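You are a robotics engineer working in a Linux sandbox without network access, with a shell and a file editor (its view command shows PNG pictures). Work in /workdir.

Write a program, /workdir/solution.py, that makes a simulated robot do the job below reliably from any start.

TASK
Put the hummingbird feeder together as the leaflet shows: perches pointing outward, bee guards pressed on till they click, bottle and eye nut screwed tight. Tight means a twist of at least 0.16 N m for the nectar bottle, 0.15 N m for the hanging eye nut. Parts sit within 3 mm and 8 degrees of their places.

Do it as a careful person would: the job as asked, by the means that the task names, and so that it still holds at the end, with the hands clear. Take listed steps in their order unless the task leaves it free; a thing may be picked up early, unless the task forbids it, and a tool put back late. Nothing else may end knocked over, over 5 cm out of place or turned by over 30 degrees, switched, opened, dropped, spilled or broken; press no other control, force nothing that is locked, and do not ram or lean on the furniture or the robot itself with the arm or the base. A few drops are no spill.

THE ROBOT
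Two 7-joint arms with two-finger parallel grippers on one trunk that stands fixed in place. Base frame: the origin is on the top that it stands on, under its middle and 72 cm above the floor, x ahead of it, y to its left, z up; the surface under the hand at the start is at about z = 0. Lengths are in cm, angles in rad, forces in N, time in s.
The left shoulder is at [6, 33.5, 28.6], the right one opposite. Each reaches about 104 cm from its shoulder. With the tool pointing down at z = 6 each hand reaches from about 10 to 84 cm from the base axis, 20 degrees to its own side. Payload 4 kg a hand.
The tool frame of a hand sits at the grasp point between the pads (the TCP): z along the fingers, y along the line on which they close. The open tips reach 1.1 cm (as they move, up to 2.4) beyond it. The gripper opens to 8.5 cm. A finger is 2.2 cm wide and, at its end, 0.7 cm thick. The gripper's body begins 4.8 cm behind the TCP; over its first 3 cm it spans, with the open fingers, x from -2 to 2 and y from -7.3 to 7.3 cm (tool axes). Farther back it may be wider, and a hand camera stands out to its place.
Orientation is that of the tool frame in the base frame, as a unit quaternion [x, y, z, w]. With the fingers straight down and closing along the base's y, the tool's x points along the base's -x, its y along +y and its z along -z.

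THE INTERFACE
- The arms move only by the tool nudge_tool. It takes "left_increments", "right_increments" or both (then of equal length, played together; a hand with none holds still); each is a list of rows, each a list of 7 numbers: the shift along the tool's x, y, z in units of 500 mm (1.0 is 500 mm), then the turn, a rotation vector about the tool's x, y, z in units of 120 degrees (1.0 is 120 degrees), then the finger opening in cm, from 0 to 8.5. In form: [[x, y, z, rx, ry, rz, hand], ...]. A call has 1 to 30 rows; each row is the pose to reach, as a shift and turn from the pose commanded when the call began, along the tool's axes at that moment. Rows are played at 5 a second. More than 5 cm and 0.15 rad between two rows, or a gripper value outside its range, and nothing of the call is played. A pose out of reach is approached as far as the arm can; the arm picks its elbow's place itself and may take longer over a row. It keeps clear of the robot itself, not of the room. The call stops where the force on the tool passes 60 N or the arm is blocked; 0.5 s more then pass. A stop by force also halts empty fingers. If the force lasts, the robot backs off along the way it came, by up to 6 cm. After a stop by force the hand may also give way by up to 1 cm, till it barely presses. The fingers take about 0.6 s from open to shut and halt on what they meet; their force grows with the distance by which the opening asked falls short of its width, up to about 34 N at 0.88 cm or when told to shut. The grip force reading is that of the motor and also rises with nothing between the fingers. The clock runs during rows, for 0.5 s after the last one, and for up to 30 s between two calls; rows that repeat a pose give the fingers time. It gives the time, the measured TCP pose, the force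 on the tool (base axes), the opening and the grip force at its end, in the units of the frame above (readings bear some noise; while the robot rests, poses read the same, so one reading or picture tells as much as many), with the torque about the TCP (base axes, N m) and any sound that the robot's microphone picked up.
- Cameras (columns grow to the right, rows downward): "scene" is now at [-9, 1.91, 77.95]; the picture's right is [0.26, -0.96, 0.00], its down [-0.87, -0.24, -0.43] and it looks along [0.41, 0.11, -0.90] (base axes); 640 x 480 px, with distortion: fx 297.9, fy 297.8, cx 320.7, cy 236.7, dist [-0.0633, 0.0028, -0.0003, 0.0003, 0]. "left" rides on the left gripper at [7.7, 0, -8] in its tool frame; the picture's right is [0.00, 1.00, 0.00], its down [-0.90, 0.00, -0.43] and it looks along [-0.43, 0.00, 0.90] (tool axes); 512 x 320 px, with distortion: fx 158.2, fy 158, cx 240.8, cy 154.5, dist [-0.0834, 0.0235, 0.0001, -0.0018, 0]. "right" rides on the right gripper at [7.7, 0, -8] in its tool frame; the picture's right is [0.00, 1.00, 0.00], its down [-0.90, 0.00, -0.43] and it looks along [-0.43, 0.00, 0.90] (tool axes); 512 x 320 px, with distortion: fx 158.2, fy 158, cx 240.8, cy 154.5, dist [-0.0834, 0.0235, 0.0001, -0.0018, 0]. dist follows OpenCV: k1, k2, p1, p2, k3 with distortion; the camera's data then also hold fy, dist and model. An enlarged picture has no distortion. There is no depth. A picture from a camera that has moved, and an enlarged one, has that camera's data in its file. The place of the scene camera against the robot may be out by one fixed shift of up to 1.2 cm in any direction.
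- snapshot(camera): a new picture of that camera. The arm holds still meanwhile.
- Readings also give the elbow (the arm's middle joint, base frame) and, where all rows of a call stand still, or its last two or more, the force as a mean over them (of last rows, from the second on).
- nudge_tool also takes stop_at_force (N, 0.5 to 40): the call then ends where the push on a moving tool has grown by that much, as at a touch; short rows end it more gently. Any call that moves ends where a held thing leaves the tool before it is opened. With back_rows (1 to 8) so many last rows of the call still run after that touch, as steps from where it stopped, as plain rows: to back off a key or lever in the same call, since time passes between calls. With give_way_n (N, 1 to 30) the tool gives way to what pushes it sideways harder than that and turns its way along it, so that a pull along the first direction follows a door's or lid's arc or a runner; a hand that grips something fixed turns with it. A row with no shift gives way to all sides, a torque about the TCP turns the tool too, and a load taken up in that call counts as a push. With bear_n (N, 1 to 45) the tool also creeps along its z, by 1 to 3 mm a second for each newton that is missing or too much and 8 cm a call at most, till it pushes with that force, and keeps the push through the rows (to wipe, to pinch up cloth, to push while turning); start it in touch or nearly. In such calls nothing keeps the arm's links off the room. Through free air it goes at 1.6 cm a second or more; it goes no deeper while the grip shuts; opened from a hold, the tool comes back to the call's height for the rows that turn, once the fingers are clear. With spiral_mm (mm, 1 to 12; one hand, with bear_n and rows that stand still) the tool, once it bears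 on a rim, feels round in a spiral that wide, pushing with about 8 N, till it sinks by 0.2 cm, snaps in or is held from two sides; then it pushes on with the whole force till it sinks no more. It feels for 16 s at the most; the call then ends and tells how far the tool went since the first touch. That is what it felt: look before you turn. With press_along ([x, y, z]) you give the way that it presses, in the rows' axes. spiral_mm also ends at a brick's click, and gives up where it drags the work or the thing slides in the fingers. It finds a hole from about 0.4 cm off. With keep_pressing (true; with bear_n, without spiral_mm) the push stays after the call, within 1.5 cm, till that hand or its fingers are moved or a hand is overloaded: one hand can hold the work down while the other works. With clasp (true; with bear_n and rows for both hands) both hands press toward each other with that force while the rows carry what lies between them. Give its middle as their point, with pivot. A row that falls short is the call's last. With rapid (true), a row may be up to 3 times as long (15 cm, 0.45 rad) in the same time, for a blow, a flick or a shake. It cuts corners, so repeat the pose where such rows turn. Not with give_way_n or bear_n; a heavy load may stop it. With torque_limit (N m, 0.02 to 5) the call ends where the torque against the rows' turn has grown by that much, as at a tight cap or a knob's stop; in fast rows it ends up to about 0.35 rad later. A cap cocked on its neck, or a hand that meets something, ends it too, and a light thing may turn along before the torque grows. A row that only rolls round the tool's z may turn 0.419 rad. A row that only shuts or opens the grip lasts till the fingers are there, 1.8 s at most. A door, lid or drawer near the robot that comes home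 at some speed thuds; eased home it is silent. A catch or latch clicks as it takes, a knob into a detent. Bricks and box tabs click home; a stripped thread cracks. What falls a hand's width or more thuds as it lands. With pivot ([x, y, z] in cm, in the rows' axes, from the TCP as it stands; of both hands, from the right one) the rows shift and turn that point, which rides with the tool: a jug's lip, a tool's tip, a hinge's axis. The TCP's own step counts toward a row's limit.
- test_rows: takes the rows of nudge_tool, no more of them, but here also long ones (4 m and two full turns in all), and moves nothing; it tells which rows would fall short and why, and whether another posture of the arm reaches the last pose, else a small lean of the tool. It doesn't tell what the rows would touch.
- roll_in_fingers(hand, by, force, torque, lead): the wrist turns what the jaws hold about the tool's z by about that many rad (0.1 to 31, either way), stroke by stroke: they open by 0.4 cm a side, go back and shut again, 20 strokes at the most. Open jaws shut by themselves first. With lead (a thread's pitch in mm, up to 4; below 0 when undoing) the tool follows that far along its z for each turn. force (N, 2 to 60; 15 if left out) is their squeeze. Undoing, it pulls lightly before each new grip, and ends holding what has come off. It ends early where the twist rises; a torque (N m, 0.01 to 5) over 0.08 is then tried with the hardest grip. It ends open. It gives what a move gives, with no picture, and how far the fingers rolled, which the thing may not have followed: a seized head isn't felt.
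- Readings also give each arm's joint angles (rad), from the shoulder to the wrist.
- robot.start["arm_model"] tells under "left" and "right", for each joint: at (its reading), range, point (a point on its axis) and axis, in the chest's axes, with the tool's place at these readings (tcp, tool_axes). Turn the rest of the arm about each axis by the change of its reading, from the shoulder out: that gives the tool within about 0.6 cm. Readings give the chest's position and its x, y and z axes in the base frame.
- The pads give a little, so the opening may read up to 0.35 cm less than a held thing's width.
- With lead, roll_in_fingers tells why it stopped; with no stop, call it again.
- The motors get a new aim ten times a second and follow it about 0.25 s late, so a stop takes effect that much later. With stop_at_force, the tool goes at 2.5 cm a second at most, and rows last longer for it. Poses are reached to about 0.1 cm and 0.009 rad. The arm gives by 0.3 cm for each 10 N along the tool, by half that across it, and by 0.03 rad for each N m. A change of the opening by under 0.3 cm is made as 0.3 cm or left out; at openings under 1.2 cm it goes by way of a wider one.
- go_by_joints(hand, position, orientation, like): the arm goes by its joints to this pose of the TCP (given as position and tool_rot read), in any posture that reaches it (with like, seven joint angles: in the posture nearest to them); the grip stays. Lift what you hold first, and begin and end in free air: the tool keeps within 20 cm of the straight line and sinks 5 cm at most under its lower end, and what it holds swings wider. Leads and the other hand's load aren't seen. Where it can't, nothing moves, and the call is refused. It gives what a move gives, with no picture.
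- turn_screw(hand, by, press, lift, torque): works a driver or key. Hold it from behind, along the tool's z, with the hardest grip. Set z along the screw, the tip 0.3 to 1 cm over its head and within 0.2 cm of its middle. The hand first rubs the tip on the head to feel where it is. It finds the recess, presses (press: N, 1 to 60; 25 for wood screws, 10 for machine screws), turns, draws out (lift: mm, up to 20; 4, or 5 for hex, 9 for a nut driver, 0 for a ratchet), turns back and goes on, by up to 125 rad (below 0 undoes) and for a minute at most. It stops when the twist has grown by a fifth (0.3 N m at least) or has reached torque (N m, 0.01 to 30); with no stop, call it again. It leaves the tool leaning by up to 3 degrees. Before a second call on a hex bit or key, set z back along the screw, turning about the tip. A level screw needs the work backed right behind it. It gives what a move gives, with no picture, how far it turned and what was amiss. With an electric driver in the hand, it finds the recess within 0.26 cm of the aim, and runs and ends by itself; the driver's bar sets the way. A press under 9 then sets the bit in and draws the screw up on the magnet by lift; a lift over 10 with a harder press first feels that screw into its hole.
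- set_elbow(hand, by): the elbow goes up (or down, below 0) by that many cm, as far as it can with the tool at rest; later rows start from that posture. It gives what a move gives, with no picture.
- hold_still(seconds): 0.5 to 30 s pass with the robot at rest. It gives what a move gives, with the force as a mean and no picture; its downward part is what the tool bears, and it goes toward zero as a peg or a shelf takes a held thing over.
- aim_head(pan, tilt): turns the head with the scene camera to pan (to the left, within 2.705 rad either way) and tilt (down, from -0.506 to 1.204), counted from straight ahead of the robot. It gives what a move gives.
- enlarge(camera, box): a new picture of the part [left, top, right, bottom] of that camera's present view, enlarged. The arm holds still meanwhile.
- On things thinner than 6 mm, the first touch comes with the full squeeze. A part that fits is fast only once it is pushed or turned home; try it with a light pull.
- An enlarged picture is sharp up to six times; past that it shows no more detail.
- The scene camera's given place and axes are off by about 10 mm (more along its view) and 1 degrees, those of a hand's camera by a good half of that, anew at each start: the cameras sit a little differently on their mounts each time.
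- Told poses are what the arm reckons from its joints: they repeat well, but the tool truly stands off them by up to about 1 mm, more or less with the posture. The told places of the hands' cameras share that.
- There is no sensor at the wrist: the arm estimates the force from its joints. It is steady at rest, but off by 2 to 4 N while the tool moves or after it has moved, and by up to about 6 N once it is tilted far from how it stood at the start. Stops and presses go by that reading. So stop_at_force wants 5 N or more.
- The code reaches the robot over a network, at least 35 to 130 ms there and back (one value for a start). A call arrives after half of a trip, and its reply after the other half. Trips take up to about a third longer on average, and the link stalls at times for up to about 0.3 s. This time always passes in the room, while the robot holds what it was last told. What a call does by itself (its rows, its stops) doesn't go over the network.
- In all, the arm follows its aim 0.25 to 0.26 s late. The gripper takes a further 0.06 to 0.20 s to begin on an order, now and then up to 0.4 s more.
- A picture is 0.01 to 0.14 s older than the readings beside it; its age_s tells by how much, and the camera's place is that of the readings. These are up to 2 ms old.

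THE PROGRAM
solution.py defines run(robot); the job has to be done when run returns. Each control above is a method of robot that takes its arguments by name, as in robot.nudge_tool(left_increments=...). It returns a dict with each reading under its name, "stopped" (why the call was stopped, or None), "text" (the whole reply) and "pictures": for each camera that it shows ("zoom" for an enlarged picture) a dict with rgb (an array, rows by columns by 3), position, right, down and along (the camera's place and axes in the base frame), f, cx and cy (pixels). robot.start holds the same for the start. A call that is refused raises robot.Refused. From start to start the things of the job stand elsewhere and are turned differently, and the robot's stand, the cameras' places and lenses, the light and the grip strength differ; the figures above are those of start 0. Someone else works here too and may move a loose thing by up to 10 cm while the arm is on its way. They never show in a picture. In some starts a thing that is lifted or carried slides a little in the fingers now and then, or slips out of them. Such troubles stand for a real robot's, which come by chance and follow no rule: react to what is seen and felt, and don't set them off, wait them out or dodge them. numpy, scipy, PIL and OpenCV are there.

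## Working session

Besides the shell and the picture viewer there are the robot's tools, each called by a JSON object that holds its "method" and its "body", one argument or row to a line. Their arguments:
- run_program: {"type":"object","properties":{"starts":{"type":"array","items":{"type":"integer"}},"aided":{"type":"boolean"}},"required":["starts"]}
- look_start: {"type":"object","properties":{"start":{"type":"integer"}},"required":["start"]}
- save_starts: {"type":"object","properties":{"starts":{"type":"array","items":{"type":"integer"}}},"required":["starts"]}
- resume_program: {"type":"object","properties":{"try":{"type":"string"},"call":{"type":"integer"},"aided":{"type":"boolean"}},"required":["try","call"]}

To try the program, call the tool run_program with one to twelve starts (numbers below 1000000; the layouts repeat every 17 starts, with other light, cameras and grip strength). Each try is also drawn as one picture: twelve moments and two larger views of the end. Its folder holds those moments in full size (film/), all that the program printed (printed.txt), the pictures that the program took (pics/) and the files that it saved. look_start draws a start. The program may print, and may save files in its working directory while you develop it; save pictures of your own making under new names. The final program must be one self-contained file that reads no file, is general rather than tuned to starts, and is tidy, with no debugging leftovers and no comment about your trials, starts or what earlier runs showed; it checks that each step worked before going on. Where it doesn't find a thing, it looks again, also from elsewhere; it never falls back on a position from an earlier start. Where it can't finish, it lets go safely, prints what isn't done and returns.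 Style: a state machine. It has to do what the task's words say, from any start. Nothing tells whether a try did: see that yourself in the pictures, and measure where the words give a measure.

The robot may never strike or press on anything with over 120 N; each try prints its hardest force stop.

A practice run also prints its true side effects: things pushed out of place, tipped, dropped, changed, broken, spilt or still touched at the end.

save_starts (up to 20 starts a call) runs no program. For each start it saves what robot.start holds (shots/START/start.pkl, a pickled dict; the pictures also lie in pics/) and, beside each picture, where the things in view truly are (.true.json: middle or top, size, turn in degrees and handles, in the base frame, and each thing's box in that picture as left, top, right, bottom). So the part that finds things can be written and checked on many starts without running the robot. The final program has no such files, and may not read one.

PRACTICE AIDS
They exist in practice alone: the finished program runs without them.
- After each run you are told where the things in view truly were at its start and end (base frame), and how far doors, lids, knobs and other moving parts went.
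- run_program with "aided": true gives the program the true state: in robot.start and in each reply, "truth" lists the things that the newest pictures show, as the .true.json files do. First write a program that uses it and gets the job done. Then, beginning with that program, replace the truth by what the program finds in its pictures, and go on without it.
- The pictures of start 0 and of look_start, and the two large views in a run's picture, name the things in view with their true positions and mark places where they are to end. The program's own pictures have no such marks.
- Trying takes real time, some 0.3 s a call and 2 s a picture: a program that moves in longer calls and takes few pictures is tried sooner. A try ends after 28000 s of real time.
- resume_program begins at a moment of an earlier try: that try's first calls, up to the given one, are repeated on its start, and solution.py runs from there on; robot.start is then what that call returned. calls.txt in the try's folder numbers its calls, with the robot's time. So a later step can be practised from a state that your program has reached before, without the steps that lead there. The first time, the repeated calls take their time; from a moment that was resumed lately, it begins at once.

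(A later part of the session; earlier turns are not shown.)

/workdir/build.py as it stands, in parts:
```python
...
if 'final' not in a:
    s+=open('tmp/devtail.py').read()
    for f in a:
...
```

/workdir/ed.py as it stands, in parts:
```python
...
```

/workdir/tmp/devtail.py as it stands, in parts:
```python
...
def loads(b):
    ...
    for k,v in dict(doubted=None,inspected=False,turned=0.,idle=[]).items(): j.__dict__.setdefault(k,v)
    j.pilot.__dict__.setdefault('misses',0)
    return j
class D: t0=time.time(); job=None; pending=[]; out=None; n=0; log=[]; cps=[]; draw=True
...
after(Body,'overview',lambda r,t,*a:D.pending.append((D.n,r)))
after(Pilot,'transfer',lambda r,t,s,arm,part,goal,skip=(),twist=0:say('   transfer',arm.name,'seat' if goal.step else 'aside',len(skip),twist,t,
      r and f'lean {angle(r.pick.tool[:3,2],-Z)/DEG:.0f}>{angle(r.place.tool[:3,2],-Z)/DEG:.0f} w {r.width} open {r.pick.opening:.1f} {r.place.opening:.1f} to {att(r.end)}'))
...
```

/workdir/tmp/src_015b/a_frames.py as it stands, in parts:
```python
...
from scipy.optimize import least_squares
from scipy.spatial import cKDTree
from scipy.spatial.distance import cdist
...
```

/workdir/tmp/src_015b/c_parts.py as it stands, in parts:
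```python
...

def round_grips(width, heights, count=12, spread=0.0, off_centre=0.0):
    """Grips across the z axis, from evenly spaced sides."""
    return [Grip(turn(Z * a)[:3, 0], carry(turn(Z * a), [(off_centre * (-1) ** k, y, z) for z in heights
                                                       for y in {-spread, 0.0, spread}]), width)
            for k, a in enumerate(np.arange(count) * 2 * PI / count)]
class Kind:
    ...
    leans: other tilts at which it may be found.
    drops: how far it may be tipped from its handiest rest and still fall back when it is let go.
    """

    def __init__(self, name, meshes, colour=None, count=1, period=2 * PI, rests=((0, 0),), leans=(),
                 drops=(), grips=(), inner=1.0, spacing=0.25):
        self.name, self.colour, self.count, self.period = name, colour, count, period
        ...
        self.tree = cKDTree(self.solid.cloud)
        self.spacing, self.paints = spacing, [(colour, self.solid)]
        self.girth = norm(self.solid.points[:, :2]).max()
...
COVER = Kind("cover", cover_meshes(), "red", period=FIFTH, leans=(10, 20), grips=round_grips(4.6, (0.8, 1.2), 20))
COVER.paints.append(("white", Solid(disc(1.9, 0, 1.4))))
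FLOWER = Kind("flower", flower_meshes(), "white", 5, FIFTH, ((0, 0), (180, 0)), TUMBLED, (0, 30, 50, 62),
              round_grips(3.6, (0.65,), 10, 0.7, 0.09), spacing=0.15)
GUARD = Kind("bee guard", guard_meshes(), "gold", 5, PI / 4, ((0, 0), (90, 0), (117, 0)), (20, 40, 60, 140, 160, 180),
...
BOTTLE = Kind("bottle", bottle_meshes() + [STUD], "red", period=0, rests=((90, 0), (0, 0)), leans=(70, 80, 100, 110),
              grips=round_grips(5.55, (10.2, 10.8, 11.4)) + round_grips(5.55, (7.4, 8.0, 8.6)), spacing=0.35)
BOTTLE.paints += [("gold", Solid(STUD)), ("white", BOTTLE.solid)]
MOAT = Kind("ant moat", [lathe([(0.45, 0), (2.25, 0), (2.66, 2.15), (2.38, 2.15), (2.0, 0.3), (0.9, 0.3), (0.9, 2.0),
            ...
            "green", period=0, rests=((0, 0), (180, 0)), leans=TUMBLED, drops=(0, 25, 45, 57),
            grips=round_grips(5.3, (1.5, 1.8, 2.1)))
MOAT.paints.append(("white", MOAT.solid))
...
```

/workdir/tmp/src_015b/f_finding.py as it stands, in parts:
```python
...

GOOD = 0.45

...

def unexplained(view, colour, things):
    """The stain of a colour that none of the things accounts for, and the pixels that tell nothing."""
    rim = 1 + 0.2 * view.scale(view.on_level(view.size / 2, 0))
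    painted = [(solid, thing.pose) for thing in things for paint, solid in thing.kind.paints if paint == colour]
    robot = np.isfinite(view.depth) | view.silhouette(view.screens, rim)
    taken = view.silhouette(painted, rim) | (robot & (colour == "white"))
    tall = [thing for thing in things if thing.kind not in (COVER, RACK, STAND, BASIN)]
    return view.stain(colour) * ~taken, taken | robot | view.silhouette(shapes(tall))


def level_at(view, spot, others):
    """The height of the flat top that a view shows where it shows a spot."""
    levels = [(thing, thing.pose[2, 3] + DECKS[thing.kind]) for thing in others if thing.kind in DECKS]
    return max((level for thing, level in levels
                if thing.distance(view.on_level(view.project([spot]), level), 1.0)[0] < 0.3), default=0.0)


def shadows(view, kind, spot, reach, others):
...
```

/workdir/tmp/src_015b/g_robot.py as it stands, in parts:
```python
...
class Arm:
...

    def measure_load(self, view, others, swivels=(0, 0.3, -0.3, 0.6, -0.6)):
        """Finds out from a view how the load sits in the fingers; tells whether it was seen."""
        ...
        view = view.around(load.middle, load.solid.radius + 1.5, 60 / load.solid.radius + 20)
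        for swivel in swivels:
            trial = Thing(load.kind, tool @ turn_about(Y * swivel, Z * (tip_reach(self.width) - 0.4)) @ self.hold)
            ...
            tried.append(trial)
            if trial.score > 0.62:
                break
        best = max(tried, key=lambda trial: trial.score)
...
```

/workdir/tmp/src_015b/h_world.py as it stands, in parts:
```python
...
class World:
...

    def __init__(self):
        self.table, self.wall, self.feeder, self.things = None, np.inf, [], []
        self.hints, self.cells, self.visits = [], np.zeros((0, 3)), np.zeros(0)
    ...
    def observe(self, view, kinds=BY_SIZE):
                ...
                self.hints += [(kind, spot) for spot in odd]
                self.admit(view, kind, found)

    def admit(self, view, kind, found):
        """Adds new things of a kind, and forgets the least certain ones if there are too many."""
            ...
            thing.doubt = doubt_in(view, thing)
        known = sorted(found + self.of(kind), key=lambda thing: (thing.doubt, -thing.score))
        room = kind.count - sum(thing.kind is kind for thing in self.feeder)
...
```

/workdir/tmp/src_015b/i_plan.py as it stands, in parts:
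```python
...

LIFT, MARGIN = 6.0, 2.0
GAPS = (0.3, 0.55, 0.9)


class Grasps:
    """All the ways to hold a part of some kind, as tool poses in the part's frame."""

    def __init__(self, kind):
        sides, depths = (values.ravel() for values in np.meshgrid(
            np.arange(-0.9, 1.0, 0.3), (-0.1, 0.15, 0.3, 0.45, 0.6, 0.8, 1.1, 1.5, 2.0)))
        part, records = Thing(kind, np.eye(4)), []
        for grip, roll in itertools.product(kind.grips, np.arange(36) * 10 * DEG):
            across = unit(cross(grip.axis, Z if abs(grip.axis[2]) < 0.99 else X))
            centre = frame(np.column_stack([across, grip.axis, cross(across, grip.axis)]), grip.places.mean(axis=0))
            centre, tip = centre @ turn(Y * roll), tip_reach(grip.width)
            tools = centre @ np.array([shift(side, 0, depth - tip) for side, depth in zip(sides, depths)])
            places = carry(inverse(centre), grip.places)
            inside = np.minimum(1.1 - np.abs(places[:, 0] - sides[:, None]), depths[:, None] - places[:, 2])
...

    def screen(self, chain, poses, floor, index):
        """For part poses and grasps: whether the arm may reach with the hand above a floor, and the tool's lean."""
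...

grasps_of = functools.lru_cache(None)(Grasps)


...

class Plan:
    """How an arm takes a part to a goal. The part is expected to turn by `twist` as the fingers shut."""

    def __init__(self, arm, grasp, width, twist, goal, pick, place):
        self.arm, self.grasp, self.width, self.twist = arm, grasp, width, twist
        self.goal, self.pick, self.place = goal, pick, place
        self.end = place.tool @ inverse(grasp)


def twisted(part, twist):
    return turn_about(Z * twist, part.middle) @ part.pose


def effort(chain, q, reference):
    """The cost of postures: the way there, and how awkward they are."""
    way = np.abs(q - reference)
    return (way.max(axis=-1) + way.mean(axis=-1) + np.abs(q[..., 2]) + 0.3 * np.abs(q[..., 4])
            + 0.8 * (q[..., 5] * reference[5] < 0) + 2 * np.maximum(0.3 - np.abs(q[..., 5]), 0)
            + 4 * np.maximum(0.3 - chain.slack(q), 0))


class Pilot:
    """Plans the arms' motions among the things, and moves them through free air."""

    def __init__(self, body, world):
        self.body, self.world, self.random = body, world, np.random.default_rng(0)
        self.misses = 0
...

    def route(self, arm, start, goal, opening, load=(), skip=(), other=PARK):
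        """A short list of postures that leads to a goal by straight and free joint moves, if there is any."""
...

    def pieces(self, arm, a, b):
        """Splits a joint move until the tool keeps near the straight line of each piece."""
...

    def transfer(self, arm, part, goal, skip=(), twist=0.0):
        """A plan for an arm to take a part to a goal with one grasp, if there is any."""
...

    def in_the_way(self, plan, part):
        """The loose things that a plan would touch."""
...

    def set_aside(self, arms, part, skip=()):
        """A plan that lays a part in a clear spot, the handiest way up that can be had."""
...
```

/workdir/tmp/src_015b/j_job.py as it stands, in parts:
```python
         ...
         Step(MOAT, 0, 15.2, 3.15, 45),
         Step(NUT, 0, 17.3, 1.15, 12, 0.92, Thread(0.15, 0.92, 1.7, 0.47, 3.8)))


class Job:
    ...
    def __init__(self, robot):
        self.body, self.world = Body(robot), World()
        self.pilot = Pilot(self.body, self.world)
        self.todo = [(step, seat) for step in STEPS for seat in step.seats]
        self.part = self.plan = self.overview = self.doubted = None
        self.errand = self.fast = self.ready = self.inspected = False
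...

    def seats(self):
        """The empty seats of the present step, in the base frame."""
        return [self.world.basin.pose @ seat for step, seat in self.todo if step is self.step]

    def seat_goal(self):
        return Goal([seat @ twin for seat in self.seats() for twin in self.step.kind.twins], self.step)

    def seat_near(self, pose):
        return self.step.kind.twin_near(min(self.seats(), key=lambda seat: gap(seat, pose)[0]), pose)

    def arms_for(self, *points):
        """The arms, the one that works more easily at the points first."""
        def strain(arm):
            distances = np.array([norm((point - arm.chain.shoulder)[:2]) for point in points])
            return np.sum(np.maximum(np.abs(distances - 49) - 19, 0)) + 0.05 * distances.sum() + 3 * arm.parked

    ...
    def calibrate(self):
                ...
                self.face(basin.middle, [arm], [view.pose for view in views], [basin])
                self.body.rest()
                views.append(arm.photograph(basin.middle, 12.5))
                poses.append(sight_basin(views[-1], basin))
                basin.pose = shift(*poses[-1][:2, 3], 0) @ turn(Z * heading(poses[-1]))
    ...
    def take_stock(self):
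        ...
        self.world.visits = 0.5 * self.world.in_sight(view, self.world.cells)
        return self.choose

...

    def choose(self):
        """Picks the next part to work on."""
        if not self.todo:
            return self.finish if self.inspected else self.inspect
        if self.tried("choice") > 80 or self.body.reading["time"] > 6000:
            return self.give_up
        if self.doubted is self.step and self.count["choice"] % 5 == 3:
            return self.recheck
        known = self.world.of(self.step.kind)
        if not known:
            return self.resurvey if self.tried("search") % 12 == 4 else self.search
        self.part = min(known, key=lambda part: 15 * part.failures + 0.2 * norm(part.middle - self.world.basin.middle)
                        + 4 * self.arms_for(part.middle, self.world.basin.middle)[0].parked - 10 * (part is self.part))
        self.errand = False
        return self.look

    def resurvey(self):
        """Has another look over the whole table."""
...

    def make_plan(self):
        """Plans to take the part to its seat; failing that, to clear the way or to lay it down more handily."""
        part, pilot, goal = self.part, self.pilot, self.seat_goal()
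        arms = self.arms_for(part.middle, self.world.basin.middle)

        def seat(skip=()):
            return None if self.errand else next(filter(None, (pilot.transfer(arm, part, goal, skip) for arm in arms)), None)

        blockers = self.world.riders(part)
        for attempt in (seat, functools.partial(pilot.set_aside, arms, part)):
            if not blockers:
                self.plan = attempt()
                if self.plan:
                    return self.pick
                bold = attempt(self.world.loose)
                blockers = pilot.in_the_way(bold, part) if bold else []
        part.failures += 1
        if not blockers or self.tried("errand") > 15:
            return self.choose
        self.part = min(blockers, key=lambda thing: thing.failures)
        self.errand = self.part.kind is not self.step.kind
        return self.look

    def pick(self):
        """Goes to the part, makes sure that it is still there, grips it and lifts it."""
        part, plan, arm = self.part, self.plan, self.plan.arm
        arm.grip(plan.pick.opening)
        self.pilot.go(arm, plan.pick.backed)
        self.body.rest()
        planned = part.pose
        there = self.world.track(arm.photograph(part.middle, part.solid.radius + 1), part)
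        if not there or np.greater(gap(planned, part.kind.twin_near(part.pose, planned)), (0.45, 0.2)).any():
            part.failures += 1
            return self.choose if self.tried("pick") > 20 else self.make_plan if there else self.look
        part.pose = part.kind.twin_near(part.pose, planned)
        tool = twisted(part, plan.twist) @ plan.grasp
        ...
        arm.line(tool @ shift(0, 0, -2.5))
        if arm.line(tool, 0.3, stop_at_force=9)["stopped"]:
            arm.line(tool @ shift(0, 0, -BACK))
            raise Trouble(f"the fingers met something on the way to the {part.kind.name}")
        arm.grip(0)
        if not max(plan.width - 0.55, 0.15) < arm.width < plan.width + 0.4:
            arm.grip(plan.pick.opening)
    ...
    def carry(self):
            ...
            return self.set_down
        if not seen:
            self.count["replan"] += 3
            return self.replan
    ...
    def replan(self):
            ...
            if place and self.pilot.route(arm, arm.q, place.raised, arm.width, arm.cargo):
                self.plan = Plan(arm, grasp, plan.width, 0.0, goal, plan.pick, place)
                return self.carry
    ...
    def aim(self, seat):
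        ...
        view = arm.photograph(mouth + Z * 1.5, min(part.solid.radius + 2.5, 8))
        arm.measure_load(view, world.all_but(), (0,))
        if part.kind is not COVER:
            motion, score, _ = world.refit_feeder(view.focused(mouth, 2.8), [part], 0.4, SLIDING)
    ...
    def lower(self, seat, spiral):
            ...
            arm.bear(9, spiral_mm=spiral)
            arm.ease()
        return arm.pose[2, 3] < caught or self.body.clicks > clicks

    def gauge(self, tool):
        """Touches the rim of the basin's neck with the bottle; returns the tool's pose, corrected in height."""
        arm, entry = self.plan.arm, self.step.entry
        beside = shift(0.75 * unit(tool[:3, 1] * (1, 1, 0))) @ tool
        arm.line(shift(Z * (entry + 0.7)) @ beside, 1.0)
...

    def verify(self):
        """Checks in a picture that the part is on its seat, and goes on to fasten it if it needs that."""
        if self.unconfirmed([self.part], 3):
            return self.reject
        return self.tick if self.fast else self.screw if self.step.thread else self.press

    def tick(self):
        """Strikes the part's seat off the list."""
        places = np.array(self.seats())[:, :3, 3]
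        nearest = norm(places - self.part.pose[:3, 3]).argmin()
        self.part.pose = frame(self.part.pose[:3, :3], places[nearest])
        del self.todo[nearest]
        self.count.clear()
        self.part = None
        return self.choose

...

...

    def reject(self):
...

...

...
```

```bash
cd /workdir && cat > tmp/e1.py <<'EOF'
exec(open('ed.py').read())
sub('a',"from scipy.spatial import cKDTree","from scipy.sparse.csgraph import dijkstra\nfrom scipy.spatial import cKDTree")
between('i','LIFT, MARGIN','    def screen','''LIFT, MARGIN = 6.0, 2.0
GAPS = (0.3, 0.55, 0.9)
JOINT_WEIGHTS = np.array([1, 1, 1, 1, 1, 1, 0.35])


class Grasps:
    """Ways to hold a part, from records of a tool pose in its frame, a quality, a width, exactness and a family."""

    def __init__(self, records):
        self.tools, self.quality, self.widths, self.exact, self.families = map(np.array, zip(*records))
        slant = angle(carry(self.tools, [(7.7, 0, -8)])[:, 0], Z)
        self.blindness = np.maximum(np.abs(slant - 32 * DEG) - 15 * DEG, 0)
        marks = np.array([[(x, y * (width / 2 + 1.05), tip_reach(width)) for x in (-1.1, 1.1) for y in (-1, 1)]
                          + [(0, 0, -11.6), (-4, 0, -10.8), (8.4, 0, -9.6)] for width in self.widths])
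        self.marks = np.float32(marks @ np.swapaxes(self.tools[:, :3, :3], 1, 2) + self.tools[:, None, :3, 3])

''')
sub('i','grasps_of = functools.lru_cache(None)(Grasps)\n','''def clear_of(kind, tools, width):
    """Which tool poses, given in a part's frame, leave the opened hand clear of it."""
    balls = moved_balls(tools, hand_balls(round(width + 2 * GAPS[0], 1))).reshape(-1, 4)
    room = Thing(kind, np.eye(4)).distance(balls[:, :3], balls[:, 3] + 0.2) - balls[:, 3]
    return room.reshape(len(tools), -1).min(axis=1) > 0.1


@functools.lru_cache(None)
def proper_grasps(kind):
    """The grasps in which the pads cover the places of one of a kind's grips."""
    sides, depths = (values.reshape(-1, 1) for values in np.meshgrid(
        np.arange(-0.9, 1.0, 0.3), (-0.1, 0.15, 0.3, 0.45, 0.6, 0.8, 1.1, 1.5, 2.0)))
    records = []
    for family, (grip, roll) in enumerate(itertools.product(kind.grips, np.arange(36) * 10 * DEG)):
        across = unit(cross(grip.axis, Z if abs(grip.axis[2]) < 0.99 else X))
        centre = frame(np.column_stack([across, grip.axis, cross(across, grip.axis)]), grip.places.mean(axis=0))
        centre, tip = centre @ turn(Y * roll), tip_reach(grip.width)
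        tools = centre @ np.array([shift(side, 0, depth - tip) for side, depth in np.hstack([sides, depths])])
        places, cloud = carry(inverse(centre), grip.places), carry(inverse(centre), kind.solid.cloud)
        inside = np.minimum(1.1 - np.abs(places[:, 0] - sides), depths - places[:, 2])
        quality = (0.8 * ramp(inside, -0.1, 0.25) + 0.2 * ramp(inside, 0.25, 0.9)).mean(axis=1)
        wider = cloud[np.abs(cloud[:, 1]) > grip.width / 2 + 0.12]
        astray = ((np.abs(wider[:, 0] - sides) < 1.2) & (np.abs(wider[:, 2] - depths + 1.9) < 2)).any(axis=1)
        records += [(tools[k], quality[k], grip.width, grip.exact, family)
                    for k in np.flatnonzero(clear_of(kind, tools, grip.width) & ~astray & (quality > 0.3))]
    return Grasps(records)


def rough_grasps(part):
    """The grasps that close level on whatever of a part, as it lies, comes between the pads."""
    cloud, records = part.cloud, []
    tips = thinned(cloud, part.solid.radius / 3) * (1, 1, 0) + Z * (max(cloud[:, 2].min(), 0) + 0.17)
    attitudes = itertools.product(np.arange(24) * PI / 12, np.arange(-72, 73, 12) * DEG)
    for family, (azimuth, lean) in enumerate(attitudes):
        for tip, back in itertools.product(thinned(tips, part.solid.radius / 3), (0, 0.4)):
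            tool = shift(tip + Z * 1.1 * abs(np.sin(lean))) @ pointing(azimuth, lean) @ shift(0, 0, -back)
            x, y, z = carry(inverse(tool), cloud).T
            margin = np.minimum(1.1 - np.abs(x), -z)[(np.abs(x) < 1.2) & (np.abs(z + 1.9) < 2)]
            y = y[(np.abs(x) < 1.2) & (np.abs(z + 1.9) < 2)]
            if len(y) and 0.4 < np.ptp(y) < OPEN - 2:
                width = round(np.ptp(y), 1)
                grip = min(margin[y < y.min() + 0.1].max(), margin[y > y.max() - 0.1].max())
                tool = inverse(part.pose) @ tool @ shift(0, y.min() + width / 2, -tip_reach(width))
                if grip > 0.1 and clear_of(part.kind, tool[None], width)[0]:
                    records.append((tool, min(grip / 0.6, 1.0), width, False, family))
    return Grasps(records)
''')
between('i','class Plan:','class Pilot','''class Plan:
    """How an arm takes a part to a goal. In a rough grasp the part may turn as the fingers shut."""

    def __init__(self, arm, grasp, width, goal, pick, place, rough=False):
        self.arm, self.grasp, self.width, self.rough = arm, grasp, width, rough
        self.goal, self.pick, self.place = goal, pick, place
        self.end = place.tool @ inverse(grasp)


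def effort(chain, q, reference):
    """The cost of postures: the way there, and how awkward they are."""
    way, wrist = np.abs(q - reference) * JOINT_WEIGHTS, q[..., 5]
    return (way.max(axis=-1) + way.mean(axis=-1) + np.abs(q[..., 2]) + 0.3 * np.abs(q[..., 4])
            + 1.0 * (wrist * reference[5] < 0) + 1.2 * (wrist < 0) + 3 * np.maximum(0.3 - np.abs(wrist), 0)
            + 4 * np.maximum(0.3 - chain.slack(q), 0))


def legs(a, b):
    """The corners of a joint move, in which the wrist passes through straight while the other joints rest."""
    if a[5] * b[5] >= 0:
        return [a, b]
    straight = a + (b - a) * a[5] / (a[5] - b[5])
    return [a, *(np.r_[straight[:5], np.clip(end[5], -0.3, 0.3), straight[6]] for end in (a, b)), b]


''')
between('i','    def route(','    def pieces','''    def detours(self, arm, start, goal):
        """Postures by way of which the arm might get round obstacles, the plainest first."""
        random, count = np.random.default_rng(self.misses), 90
        shapes = PARK + random.normal(0, (0, 0.5, 0.5, 0.8, 0.7, 0.7, 0), (count, 7)) * np.linspace(0, 1.5, count)[:, None] ** 0.5
        shapes[1::3] += (start + goal - 2 * PARK) / 2
        result = np.repeat(shapes, 3, axis=0)
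        result[:, [0, 6]] = np.tile(np.linspace(start, goal, 3)[:, [0, 6]], (count, 1))
        return result[(arm.chain.slack(result) > 0.1) & (np.abs(result[:, 5]) > 0.3)]

    def route(self, arm, start, goal, opening, load=(), skip=(), other=PARK):
        """A short list of postures that leads to a goal by straight and free joint moves, if there is any."""
        def room(q):
            return self.room(arm, q, opening, load, skip, MARGIN + 0.1, other, floor=0.28)

        def free(q):
            away = cdist(arm.chain.forward(q)[0][:, :3, 3], tips)
            need = (np.maximum(tight, 0) - 0.25 + 0.13 * np.maximum(away - 4, 0)
                    + np.minimum(tight + 0.5 * np.maximum(away - 2, 0), 0))
            return room(q) >= np.minimum(need.min(axis=1), MARGIN)

        @functools.lru_cache(None)
        def passable(first, second):
            corners = legs(nodes[first], nodes[second])
            q = np.vstack([np.linspace(a, b, int(np.abs(b - a).max() / 0.025) + 2) for a, b in zip(corners, corners[1:])])
            return free(q[::8]).all() and free(q).all()

        ends = np.array([start, goal])
        tight, tips = room(ends), arm.chain.forward(ends)[0][:, :3, 3]
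        near, far = np.array([*self.escapes(arm, start), *self.escapes(arm, goal)]), self.detours(arm, start, goal)
        nodes = np.vstack([near, far[free(far)][:90]])
        costs = (0.3 + (np.abs(nodes[:, None] - nodes) * JOINT_WEIGHTS).max(axis=-1)
                 + 1.0 * (nodes[:, None, 5] * nodes[:, 5] < 0) + bool(load) * arm.chain.forward(nodes)[0][:, 2, 3] / 60)
        costs[0, 10:] = costs[10:, 5] = np.inf
        for _ in range(250):
            chain, before = [5], dijkstra(costs, indices=0, return_predecessors=True)[1]
            while chain[0] > 0:
                chain.insert(0, before[chain[0]])
            if chain[0] < 0:
                break
            blocked = next((pair for pair in zip(chain, chain[1:]) if not passable(*pair)), None)
            if not blocked:
                return [start] + [q for a, b in zip(chain, chain[1:]) for q in legs(nodes[a], nodes[b])[1:]]
            costs[blocked] = costs[blocked[::-1]] = np.inf
        return None

''')
between('i','    def transfer(','    def in_the_way','''    def transfer(self, arm, part, goal, skip=(), rough=None):
        """A plan for an arm to take a part to a goal with one proper grasp, or one of some rough ones, if there is any."""
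        kind, start, skip = part.kind, part.pose, (part, *skip)
        rolls = not rough and kind.period < FIFTH and abs(start[2, 2]) < 0.95
        grasps, spin = rough or proper_grasps(kind), turn(Z * np.arctan2(start[2, 1], start[2, 0]) * rolls)
        index = np.flatnonzero(grasps.exact | (goal.step is None))
        able, lean = grasps.screen(arm.chain, (start @ spin)[None], max(part.cloud[:, 2].min(), -0.05), index)
        index = index[able[0]]
        score = grasps.quality[index] + 0.1 * grasps.exact[index] - 0.1 * lean[able] - 0.4 * lean[able] ** 3
        score -= grasps.blindness[index] * bool(goal.step)
        able, lean = grasps.screen(arm.chain, goal.poses @ spin, goal.floor, index)
        picks = start @ spin @ grasps.tools[index]
        score += np.where(able & (lean < goal.lean), -0.1 * lean - 0.6 * lean ** 3 - goal.costs[:, None], -np.inf).max(axis=0)
        score -= 0.02 * angle(picks[:, :3, 0], arm.pose[:3, 0])
        widths, families, failures = grasps.widths[index], grasps.families[index], collections.Counter()
        score += self.random.uniform(0, min(0.02 + 0.12 * part.failures, 0.6), grasps.families.max() + 1)[families]
        order = np.argsort(-score)[:min(np.isfinite(score).sum(), 3000)]
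        for batch in np.array_split(order, len(order) // 150 + 1):
            gaps = self.widest_gaps(picks[batch], widths[batch], skip)
            for k, gap in sorted(zip(batch, gaps), key=lambda pair: -score[pair[0]] - 0.3 * pair[1]):
                if not gap or failures[families[k]] >= 10 or len(failures) > 40 or failures["route"] > 5:
                    continue
                grasp = spin @ grasps.tools[index[k]]
                load = moved_balls(inverse(grasp), kind.balls)
                pick = self.visit(arm, picks[k], widths[k], gap, load, [shift(Z * LIFT) @ picks[k]], skip, arm.q)
                place = pick and self.placing(arm, kind, grasp, widths[k], goal, skip, pick.raised)
                if (place and self.route(arm, parking(pick.backed), pick.backed, pick.opening, skip=skip[1:])
                        and self.route(arm, pick.raised, place.raised, widths[k], [load], skip)):
                    return Plan(arm, grasp, widths[k], goal, pick, place, bool(rough))
                failures[families[k]] += 10 if place else 2 if pick else 5
                failures["route"] += bool(place)
        return None

''')
between('i','    def set_aside(',None,'''    def set_aside(self, arms, part, skip=(), rough=False):
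        """A plan that lays a part in a clear spot, the handiest way up that can be had."""
        goals, grasps = [list(self.resting_places(arm, part)) for arm in arms], rough and rough_grasps(part)
        tries = [(arm, goal) for rank in list(zip(*goals))[-1 if rough else 0:] for arm, goal in zip(arms, rank)]
        return next(filter(None, (self.transfer(arm, part, goal, skip, grasps) for arm, goal in tries)), None)
''')
sub('c',"round_grips(3.6, (0.65,), 10, 0.7, 0.09), spacing=0.15)","round_grips(3.6, (0.65,), 10, 0.7, 0.09) + round_grips(3.6, (0.45,), 10, 0.7, 0.09, False), spacing=0.15)")
sub('c','''def round_grips(width, heights, count=12, spread=0.0, off_centre=0.0):''','''def round_grips(width, heights, count=12, spread=0.0, off_centre=0.0, exact=True):''')
sub('c','''for y in {-spread, 0.0, spread}]), width)''','''for y in {-spread, 0.0, spread}]), width, exact)''')
sub('c','''COVER.paints.append(("white", Solid(disc(1.9, 0, 1.4))))''','''COVER.paints.append(("white", Solid(disc(1.9, 0, 1.4), *repeated(5, placed(shift(TUBE_CIRCLE, 0, 0), disc(0.4, 0, 2.1, 8))))))''')
between('f','def unexplained','def level_at','''def unexplained(view, colour, things):
    """The stain of a colour that none of the things accounts for, and the pixels that tell nothing."""
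    def painted(kinds, rim):
        return view.silhouette([(solid, thing.pose) for thing in things if thing.kind in kinds
                                for paint, solid in thing.kind.paints if paint == colour], rim)

    rim = 1 + 0.2 * view.scale(view.on_level(view.size / 2, 0))
    robot = np.isfinite(view.depth) | view.silhouette(view.screens, rim)
    taken = painted((*BY_SIZE, LEAFLET), rim)
    if colour == "white":
        covered = view.silhouette(shapes(thing for thing in things if thing.kind is COVER))
        taken |= robot | (painted([BASIN], rim) & ~covered)
    tall = [thing for thing in things if thing.kind not in (COVER, RACK, STAND, BASIN)]
    return view.stain(colour) * ~taken, taken | robot | view.silhouette(shapes(tall))


''')
sub('f','''    def painted(kinds, rim):''','''    def painted(kinds):''')
sub('f','painted((*BY_SIZE, LEAFLET), rim)','painted((*BY_SIZE, LEAFLET))'); sub('f','painted([BASIN], rim)','painted([BASIN])')
sub('g','''def measure_load(self, view, others, swivels=(0, 0.3, -0.3, 0.6, -0.6)):''','''def measure_load(self, view, others):''')
sub('g','for swivel in swivels:','for swivel in (0, 0.3, -0.3, 0.6, -0.6, 0.9, -0.9):')
sub('g','''            if trial.score > 0.62:
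                break''','''            if trial.score > load.kind.clearly:
                break''')
sub('c','''        self.spacing, self.paints = spacing, [(colour, self.solid)]''','''        self.spacing, self.paints, self.clearly = spacing, [(colour, self.solid)], clearly''')
sub('c','drops=(), grips=(), inner=1.0, spacing=0.25):','drops=(), grips=(), inner=1.0, spacing=0.25, clearly=0.62):')
sub('c','''    drops: how far it may be tipped from its handiest rest and still fall back when it is let go.
''','''    drops: how far it may be tipped from its handiest rest and still fall back when it is let go.
    inner: the weight of the edges inside its silhouette.
    clearly: the share of its edges that a picture must show to leave no doubt about how it is held.
''')
sub('c','round_grips(5.55, (7.4, 8.0, 8.6)), spacing=0.35)','round_grips(5.55, (7.4, 8.0, 8.6)),\n              spacing=0.35, clearly=0.44)')
sub('c','grips=round_grips(5.3, (1.5, 1.8, 2.1)))','grips=round_grips(5.3, (1.5, 1.8, 2.1)), clearly=0.5)')
EOF
python tmp/e1.py && grep -n "grasps_of\|twist\b" src/i_plan.py src/j_job.py | head -20; grep -h -A1 "measure_load" runs/015_start*/log.txt | grep "measure_load" | awk '$0 ~ / w 5\./' | head -50 | cut -c1-100 | awk '{print}' | wc -l
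```

```text
src/j_job.py:275:        tool = twisted(part, plan.twist) @ plan.grasp
src/j_job.py:288:        arm.take(part, inverse(arm.pose) @ twisted(part, plan.twist))
src/j_job.py:457:        distance, twist = gap(part.kind.twin_near(trial.pose, part.pose), part.pose)
src/j_job.py:458:        return trial.score > 0.4 and trial.seen > 0.25 and distance < 0.4 and twist < 9 * DEG
src/j_job.py:539:        self.idle.append(arm.twist)
src/j_job.py:543:            if arm.bear(BEARING, poses, torque_limit=0.3)["stopped"] or arm.twist > np.mean(self.idle) + TIGHT:
src/j_job.py:544:                tight = self.measure_twist(arm) > TIGHT
src/j_job.py:558:    def measure_twist(self, arm):
src/j_job.py:559:        """The twist that the gripped part holds against a little further turning."""
src/j_job.py:564:            twists.append(arm.twist)
32
```

```bash
cd /workdir && cat > tmp/e2.py <<'EOF'
exec(open('ed.py').read())
sub('g','load.kind.clearly','SURE')
sub('c',', self.clearly = spacing, [(colour, self.solid)], clearly',' = spacing, [(colour, self.solid)]')
sub('c',', clearly=0.62):','):')
sub('c','''    clearly: the share of its edges that a picture must show to leave no doubt about how it is held.
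''','')
sub('c',',\n              spacing=0.35, clearly=0.44)',', spacing=0.35)')
sub('c',', clearly=0.5)',')')
sub('c','DECKS =','SEE_THROUGH = (BOTTLE, MOAT)\nDECKS =')
sub('f','GOOD = 0.45','GOOD, SURE = 0.45, 0.62')
# ---- job
sub('j','''        self.todo = [(step, seat) for step in STEPS for seat in step.seats]
        self.part = self.plan = self.overview = self.doubted = None''','''        self.todo, self.doubted = list(SEATS), set()
        self.part = self.plan = self.overview = None''')
sub('j','''Thread(0.15, 0.92, 1.7, 0.47, 3.8)))
''','''Thread(0.15, 0.92, 1.7, 0.47, 3.8)))
SEATS = [(step, k) for step in STEPS for k in range(step.kind.count)]
''')
between('j','    def seats(self):','    def seat_near','''    def seats(self):
        """The empty seats of the present step, in the base frame; they head the list."""
        return [self.world.basin.pose @ step.seats[k] for step, k in self.todo if step is self.step]

    def entry_of(self, part):
        """The entry of the list that stands for the seat nearest to a part."""
        return self.todo[norm(np.array(self.seats())[:, :3, 3] - part.pose[:3, 3]).argmin()]

    def seat_goal(self):
        """The empty seats as a goal; those that may not be empty after all come last."""
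        seats, twins = self.seats(), self.step.kind.twins
        costs = [2.0 * (entry in self.doubted) for entry in self.todo[:len(seats)] for _ in twins]
        return Goal([seat @ twin for seat in seats for twin in twins], self.step, costs)

''')
between('j','    def choose(self):','    def resurvey','''    def choose(self):
        """Picks the next part to work on, or looks for one."""
        if not self.todo:
            return self.finish if self.inspected else self.inspect
        if self.tried("choice") > 45 or self.body.reading["time"] > 4500:
            return self.give_up
        if self.count["choice"] % 5 == 3 and any(step is self.step for step, _ in self.doubted):
            return self.recheck
        known = self.world.of(self.step.kind)
        if not known or self.count["choice"] % 3 and all(part.failures > 1 for part in known):
            return self.resurvey if self.tried("search") % 12 == 4 else self.search
        self.part = min(known, key=lambda part: 15 * part.failures + 0.2 * norm(part.middle - self.world.basin.middle)
                        + 4 * self.arms_for(part.middle, self.world.basin.middle)[0].parked - 10 * (part is self.part))
        self.errand = False
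        return self.look

''')
between('j','    def make_plan(self):','    def pick(self)','''    def make_plan(self):
        """Plans to take the part to its seat; failing that, to clear the way or to lay it down more handily."""
        part, pilot, goal = self.part, self.pilot, self.seat_goal()
        arms = self.arms_for(part.middle, self.world.basin.middle)[::-1 if part.failures % 3 == 2 else 1]

        def seat(skip=()):
            return None if self.errand else next(filter(None, (pilot.transfer(arm, part, goal, skip) for arm in arms)), None)

        blockers = self.world.riders(part) or ([] if self.errand else self.squatters(part))
        for attempt in (seat, functools.partial(pilot.set_aside, arms, part)):
            if not blockers:
                self.plan = attempt()
                if self.plan:
                    return self.pick
                bold = attempt(self.world.loose)
                blockers = pilot.in_the_way(bold, part) if bold else []
        if not blockers or min(thing.failures for thing in blockers) > 1:
            self.plan = pilot.set_aside(arms, part, rough=True)
            if self.plan:
                return self.pick
        part.failures += 1
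        if not blockers or self.tried("errand") > 15:
            return self.choose
        self.part = min(blockers, key=lambda thing: thing.failures)
        self.errand = self.part.kind is not self.step.kind
        return self.look

    def squatters(self, part):
        """The loose things that lie on the empty seats, unless the part is one of them."""
        seats = [Thing(self.step.kind, seat) for seat in self.seats()]
        found = [thing for thing in self.world.loose
                 if thing.failures < 3 and any(seat.distance(thing.cloud[::5], 0.3).min() < 0.15 for seat in seats)]
        return [] if part in found else found

''')
sub('j','tool = twisted(part, plan.twist) @ plan.grasp','tool = part.pose @ plan.grasp')
sub('j','inverse(arm.pose) @ twisted(part, plan.twist))','inverse(arm.pose) @ part.pose)')
sub('j','''        if arm.line(tool, 0.3, stop_at_force=9)["stopped"]:
            arm.line(tool @ shift(0, 0, -BACK))
            raise Trouble(f"the fingers met something on the way to the {part.kind.name}")
        arm.grip(0)
        if not max(plan.width - 0.55, 0.15) < arm.width < plan.width + 0.4:''','''        if arm.line(tool, 0.3, stop_at_force=9)["stopped"] or gap(arm.pose, tool)[0] > 0.3:
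            arm.line(tool @ shift(0, 0, -BACK))
            raise Trouble(f"the fingers did not get to the {part.kind.name}")
        arm.grip(0)
        if not max(0.15, 0 if plan.rough else plan.width - 0.55) < arm.width < plan.width + 0.4:''')
sub('j','''        if not seen:
            self.count["replan"] += 3''','''        if not seen or part.score < SURE and part.kind not in SEE_THROUGH and self.tried("unsure") < 2:
            self.count["replan"] += 3''')
sub('j','Plan(arm, grasp, plan.width, 0.0, goal, plan.pick, place)','Plan(arm, grasp, plan.width, goal, plan.pick, place)')
sub('j','''        arm.measure_load(view, world.all_but(), (0,))
''','''        before = arm.hold
        if (not arm.measure_load(view, world.all_but())
                or np.greater(gap(part.kind.twin_near(arm.hold, before), before), (0.7, 0.17)).any()):
            raise Trouble(f"the {part.kind.name} has moved in the fingers")
''')
between('j','    def verify(self):','    def unconfirmed','''    def verify(self):
        """Checks in a picture that the part is on its seat, and goes on to fasten it if it needs that."""
        part = self.part
        if self.unconfirmed([part], 3):
            part.doubt = 0.45
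            return self.reject
        askew = gap(self.seat_near(part.pose), part.pose)[1] > 6.5 * DEG
        if part.kind is FLOWER and askew and self.tried("askew") < 3:
            return self.reject
        return self.tick if self.fast else self.screw if self.step.thread else self.press

    def tick(self):
        """Strikes the part's seat off the list."""
        part, entry = self.part, self.entry_of(self.part)
        part.pose = frame(part.pose[:3, :3], self.seat_near(part.pose)[:3, 3])
        self.todo.remove(entry)
        self.doubted.discard(entry)
        self.count.clear()
        self.part = None
        return self.choose

''')
between('j','    def is_seated(self','    def recheck','''    def is_seated(self, arm, part):
        """Whether a picture shows a part of the feeder where it should be; notes how a flower is turned there."""
        view = arm.photograph(part.middle, part.solid.radius + 1.5)
        trial, others = Thing(part.kind, part.pose), self.world.all_but(part)
        view = view.around(part.middle, part.solid.radius + 1, 60 / part.solid.radius + 10)
        slide(view, trial, 0.3, others)
        if part.kind is FLOWER:
            best_spin(view, trial, others, 0.1)
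        fit([trial.expect(SNUG)], [view], reaches_for(view, trial, 0.2), others)
        found = part.kind.twin_near(trial.pose, part.pose)
        coloured = part.kind is not GUARD or filled(view, trial, others) > 0.35
        seated = (trial.score > 0.4 and trial.seen > 0.25 and coloured
                  and gap(found, part.pose)[0] < 0.4 and angle(found[:3, 2], Z) < 9 * DEG)
        if seated and part.kind is FLOWER:
            part.pose = part.pose @ turn(Z * heading(inverse(part.pose) @ found))
        return seated

    def reject(self):
        """Counts a part that is not properly on its seat among the loose ones again."""
        part = self.part
        self.doubted.add(self.entry_of(part))
        self.world.feeder.remove(part)
        self.world.things.append(part)
        self.world.hints.append((part.kind, part.middle))
        part.failures += 1
        return self.look if part.doubt > 0.3 else self.make_plan

''')
between('j','''        for _ in range(0 if blocked else''','''        self.body.rest()
        self.sight_feeder(arm)
        return self.tick''','''        for _ in range(0 if blocked else int(max(thread.travel - self.turned, 0) / PI) + 5):
            poses = [arm.pose]
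            if span < 0.5:
                poses += [shift(Z * 1.5) @ pose for pose in (arm.pose, *arm.roll(-PI, 0.25))]
                span += PI
            level = shift(Z * (part.pose @ thread.grasp - poses[-1])[2, 3]) @ poses[-1]
            arm.opening = thread.opening
            arm.glide(poses + between(poses[-1], level, 0.8))
            arm.grip(0)
            if abs(arm.width - thread.width) > 0.4:
                break
            span -= self.stroke(arm, span)
            if self.fast:
                break
        arm.grip(thread.opening)
        arm.line(shift(Z * 8) @ arm.pose)
        if not self.fast:
            self.turned = min(self.turned, thread.travel / 2)
            raise Trouble(f"the {part.kind.name} could not be screwed tight")
''')
between('j','        sunk = np.clip(','    def measure_twist','''        arm.ease()
        self.turned, self.fast = self.turned + done, tight and not jammed
        height = self.seats()[0][2, 3] + thread.lead * max(thread.travel - self.turned, 0)
        part.pose = shift(Z * (height - part.pose[2, 3])) @ part.pose @ turn(-Z * done)
        return done

''')
between('j','        self.todo = [(step, seat) for step in STEPS for seat in step.seats for part','        return self.choose','''        self.todo = [(step, k) for step, k in SEATS for part in missing
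                     if part.kind is step.kind and gap(world.basin.pose @ step.seats[k], part.pose)[0] < 1]
        self.doubted = set(self.todo)
        world.feeder = [part for part in world.feeder if part not in missing]
''')
sub('h','''        known = sorted(found + self.of(kind), key=lambda thing: (thing.doubt, -thing.score))''','''        known = sorted(found + self.of(kind), key=lambda thing: (thing.failures > 1, thing.doubt, -thing.score))''')
sub('h','''                self.admit(view, kind, found)''','''                self.admit(view, kind, [thing for thing in found if self.is_possible(thing)])''')
sub('h','''    def admit(self, view''','''    def is_possible(self, thing):
        """Whether a thing would lie clear of the robot's trunk."""
        return ball_room(moved_balls(thing.pose, thing.kind.balls), self.trunk, 1).min() > -0.8

    def admit(self, view''')
sub('h','''    def __init__(self):
        self.table, self.wall,''','''    def __init__(self, trunk):
        self.trunk, self.table, self.wall,''')
sub('h','= None, np.inf, [], []','= trunk, None, np.inf, [], []')
sub('j','''        self.body, self.world = Body(robot), World()
''','''        self.body = Body(robot)
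        self.world = World(self.body.trunk)
''')
d='tmp/devtail.py'
sub(d,"""    j.pilot.__dict__.setdefault('misses',0)
""","""    j.pilot.__dict__.setdefault('misses',0); j.world.trunk=j.body.trunk
    if not isinstance(j.doubted,set):
        j.doubted=set(); j.todo=[(st,[np.allclose(s,x) for x in st.seats].index(True)) for st,s in j.todo]
        if j.plan: j.plan.rough=False
""")
sub(d,"skip=(),twist=0:say('   transfer',arm.name,'seat' if goal.step else 'aside',len(skip),twist,t,","skip=(),rough=None:say('   transfer',arm.name,'seat' if goal.step else 'aside',len(skip),'ROUGH' if rough else '',t,")
EOF
python tmp/e2.py && python build.py final && grep -n "self.fast = \|self.fast," src/j_job.py; ls tmp/*.py | tr '\n' ' '; cat tmp/r3.py
```

```text
2777 lines
49:        self.errand = self.fast = self.ready = self.inspected = False
385:                self.fast = not step.rest
517:                self.part, self.fast = part, not step.rest
535:        self.fast = again
591:        self.turned, self.fast = self.turned + done, tight and not jammed
tmp/_sol.py tmp/b1.py tmp/bt.py tmp/bt2.py tmp/bt3.py tmp/bt4.py tmp/bt5.py tmp/bt6.py tmp/c1.py tmp/c2.py tmp/c3.py tmp/col.py tmp/devtail.py tmp/e1.py tmp/e2.py tmp/e3.py tmp/exp2.py tmp/g1.py tmp/g10.py tmp/g2.py tmp/g3.py tmp/g4.py tmp/g5.py tmp/g6.py tmp/g7.py tmp/g8.py tmp/g9.py tmp/gb.py tmp/geo.py tmp/kin0.py tmp/mos.py tmp/mv.py tmp/o1.py tmp/r1.py tmp/r2.py tmp/r3.py tmp/r4.py tmp/r5.py tmp/r6.py tmp/r7.py tmp/r8.py tmp/r9.py tmp/rf.py tmp/run_survey.py tmp/s1.py tmp/t1.py tmp/t2.py tmp/t3.py tmp/t4.py tmp/t5.py tmp/t6.py tmp/top.py tmp/x1.py tmp/x2.py tmp/x3.py tmp/x4.py tmp/x5.py tmp/x6.py exec(open('off.py').read())
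R=Run('015_start55')
j=R.cp(178); j.body.reading.update(R.reading(R.cps[178][0])); D.job=j
w=j.world; seat=j.seats()[0]
g=grasps_of(PERCH); idx=np.flatnonzero(g.exact); part=j.part; P=j.pilot; goal=j.seat_goal()
tools=seat@g.tools[idx]; ok=(angle(tools[:,:3,2],-Z)<40.1*DEG)&np.array([moved_balls(t,finger_balls(1.3))[:,2].min()>goal.floor+.45 for t in tools]); idx=idx[ok]; gaps=P.widest_gaps(tools[ok],np.full(ok.sum(),1.3),(part,))
print(len(idx),np.unique(gaps,return_counts=True)); idx=idx[gaps>0]
for arm in j.body.arms:
    print(arm.name); chain=arm.chain
    for fam in np.unique(g.families[idx]):
        k=idx[g.families[idx]==fam]; k=k[g.quality[k].argmax()]; tool=seat@g.tools[k]; lean=angle(tool[:3,2],-Z)/DEG
        gp=P.widest_gaps(tool[None],[1.3],(part,))[0]; q=chain.postures([tool])[1]
        if not len(q): continue
        load=moved_balls(inverse(g.tools[k]),PERCH.balls); way_up=goal.way_up(tool,PERCH)
        backed, able = chain.follow(q, between(tool, tool @ shift(0, 0, -BACK), 1.25))
        raised, fit_to = chain.follow(q, [pose for a, b in zip([tool, *way_up], way_up) for pose in between(a, b, 1.25)])
        r=np.array([[P.room(arm, np.vstack([q[m], backed[:, m]]), 1.3+2*gp, skip=(part,)).min(),P.room(arm, raised[:, m], 1.3, skip=(part,)).min(),P.room(arm, raised[-3:, m], 1.3, [load], (part,)).min()] for m in range(len(q))])
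        v=P.visit(arm,tool,1.3,gp,load,way_up,(part,),arm.q)
        print('  out',round(float(tool[:3,2]@seat[:3,0]),2),'cam',round(float(tool[:3,0]@seat[:3,0]),2),'q',g.quality[k].round(2),'gap',gp,'nq',len(q),(able&fit_to).sum(),r[r.min(1).argmax()],bool(v),v and bool(P.route(arm,parking(v.raised),v.raised,1.3,[load],(part,))),'blind',g.blindness[k].round(2))
```

```bash
cd /workdir && cat > tmp/u1.py <<'EOF'
exec(open('off.py').read())
def test(run,cp,n=None):
    R=Run('015_start%d'%run); j=R.cp(cp); j.body.reading.update(R.reading(n or R.cps[cp][0])); D.job=j; D.state='x'
    print('=====',run,cp,R.cps[cp][1],j.part.kind.name,att(j.part.pose),'fail',j.part.failures); j.part.failures=0
    t=time.process_time(); r=j.make_plan(); print('  ->',r.__name__,round(time.process_time()-t,1))
    return j
for a in sys.argv[1:]: test(*map(int,a.split(':')))
EOF
export OMP_NUM_THREADS=1; (timeout 550 python tmp/u1.py 55:178 57:42:172 58:60 > tmp/o1.txt 2>&1 &  timeout 550 python tmp/u1.py 59:88 60:126 58:121 58:127 > tmp/o2.txt 2>&1; wait); cut -c1-170 tmp/o1.txt tmp/o2.txt
```

```text
===== 55 178 make_plan perch [33.35  1.61  1.29] tilt 23 fail 0
   transfer left seat 0  3.67 lean 23>0 w 1.3 open 3.1 3.1 to [ 56.29 -13.37   1.79] tilt 0
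  -> pick 3.7
===== 57 42 make_plan flower [67.22 -3.03  0.69] tilt 178 fail 0
   transfer right seat 0  3.77 None
   transfer left seat 0  0.01 None
   transfer right seat 14  0.01 None
   transfer left seat 14  0.02 None
   transfer right aside 0  0.01 None
   transfer left aside 0  0.02 None
   transfer right aside 0  0.02 None
   transfer left aside 0  0.02 None
   transfer right aside 0  0.02 None
   transfer left aside 0  0.02 None
   transfer right aside 0  0.02 None
   transfer left aside 0  0.02 None
   transfer right aside 0  0.01 None
   transfer left aside 0  0.01 None
   transfer right aside 14  0.02 None
   transfer left aside 14  0.02 None
   transfer right aside 14  0.02 None
   transfer left aside 14  0.02 None
   transfer right aside 14  0.02 None
   transfer left aside 14  0.02 None
   transfer right aside 14  0.02 None
   transfer left aside 14  0.01 None
   transfer right aside 14  0.02 None
   transfer left aside 14  0.02 None
   transfer right aside 0 ROUGH 1.25 lean 0>2 w 3.2 open 5.0 5.0 to [50.05 -2.95  0.9 ] tilt 180
  -> pick 15.5
===== 58 60 reject flower [36.41 16.51  2.42] tilt 0 fail 0
   transfer left seat 0  1.17 lean 0>0 w 3.6 open 5.4 5.4 to [36.7  25.44  2.42] tilt 0
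  -> pick 1.2
===== 59 88 make_plan bee guard [60.65  9.95  1.09] tilt 106 fail 0
   transfer right seat 0  3.01 None
   transfer left seat 0  0.01 None
   transfer right seat 12  0.01 None
   transfer left seat 12  0.01 None
   transfer right aside 0  0.01 None
   transfer left aside 0  0.01 None
   transfer right aside 0  0.05 None
   transfer left aside 0  0.06 None
   transfer right aside 0  0.06 None
   transfer left aside 0  0.07 None
   transfer right aside 0  0.10 None
   transfer left aside 0  0.10 None
   transfer right aside 12  0.01 None
   transfer left aside 12  0.01 None
   transfer right aside 12  0.04 None
   transfer left aside 12  0.05 None
   transfer right aside 12  0.04 None
   transfer left aside 12  0.06 None
   transfer right aside 12  0.06 None
   transfer left aside 12  0.08 None
   transfer right aside 0 ROUGH 2.18 lean 0>11 w 1.7 open 2.3 3.5 to [32.27 12.68  1.14] tilt 117
  -> pick 19.7
===== 60 126 make_plan perch [102.89  13.56   1.25] tilt 24 fail 0
   transfer left seat 0  2.83 None
   transfer right seat 0  0.00 None
   transfer left seat 4  0.00 None
   transfer right seat 4  0.00 None
   transfer left aside 0  0.01 None
   transfer right aside 0  0.01 None
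   transfer left aside 0  0.01 None
   transfer right aside 0  0.01 None
   transfer left aside 0  0.01 None
   transfer right aside 0  0.01 None
   transfer left aside 0  0.01 None
   transfer right aside 0  0.01 None
   transfer left aside 0  0.01 None
   transfer right aside 0  0.01 None
   transfer left aside 4  0.00 None
   transfer right aside 4  0.00 None
   transfer left aside 4  0.00 None
   transfer right aside 4  0.00 None
   transfer left aside 4  0.00 None
   transfer right aside 4  0.00 None
   transfer left aside 4  0.00 None
   transfer right aside 4  0.00 None
   transfer left aside 4  0.00 None
   transfer right aside 4  0.00 None
   transfer left aside 0 ROUGH 1.33 lean 60>60 w 1.9 open 3.7 3.7 to [ 31.1 -13.1   1.2] tilt 24
  -> pick 13.8
===== 58 121 look flower [-15.61   2.06  -0.  ] tilt 0 fail 0
   transfer right seat 0  30.62 None
   transfer left seat 0  27.76 None
   transfer right seat 14  19.08 None
   transfer left seat 14  22.46 None
   transfer right aside 0  23.40 None
   transfer left aside 0  26.04 None
   transfer right aside 0  27.86 None
   transfer left aside 0  30.06 None
   transfer right aside 0  28.91 None
   transfer left aside 0  30.87 None
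   transfer right aside 0  30.45 None
   transfer left aside 0  30.28 None
   transfer right aside 0  28.24 None
   transfer left aside 0  27.91 None
   transfer right aside 14  20.36 None
   transfer left aside 14  20.67 None
   transfer right aside 14  24.09 None
   transfer left aside 14  25.61 None
   transfer right aside 14  23.55 None
```

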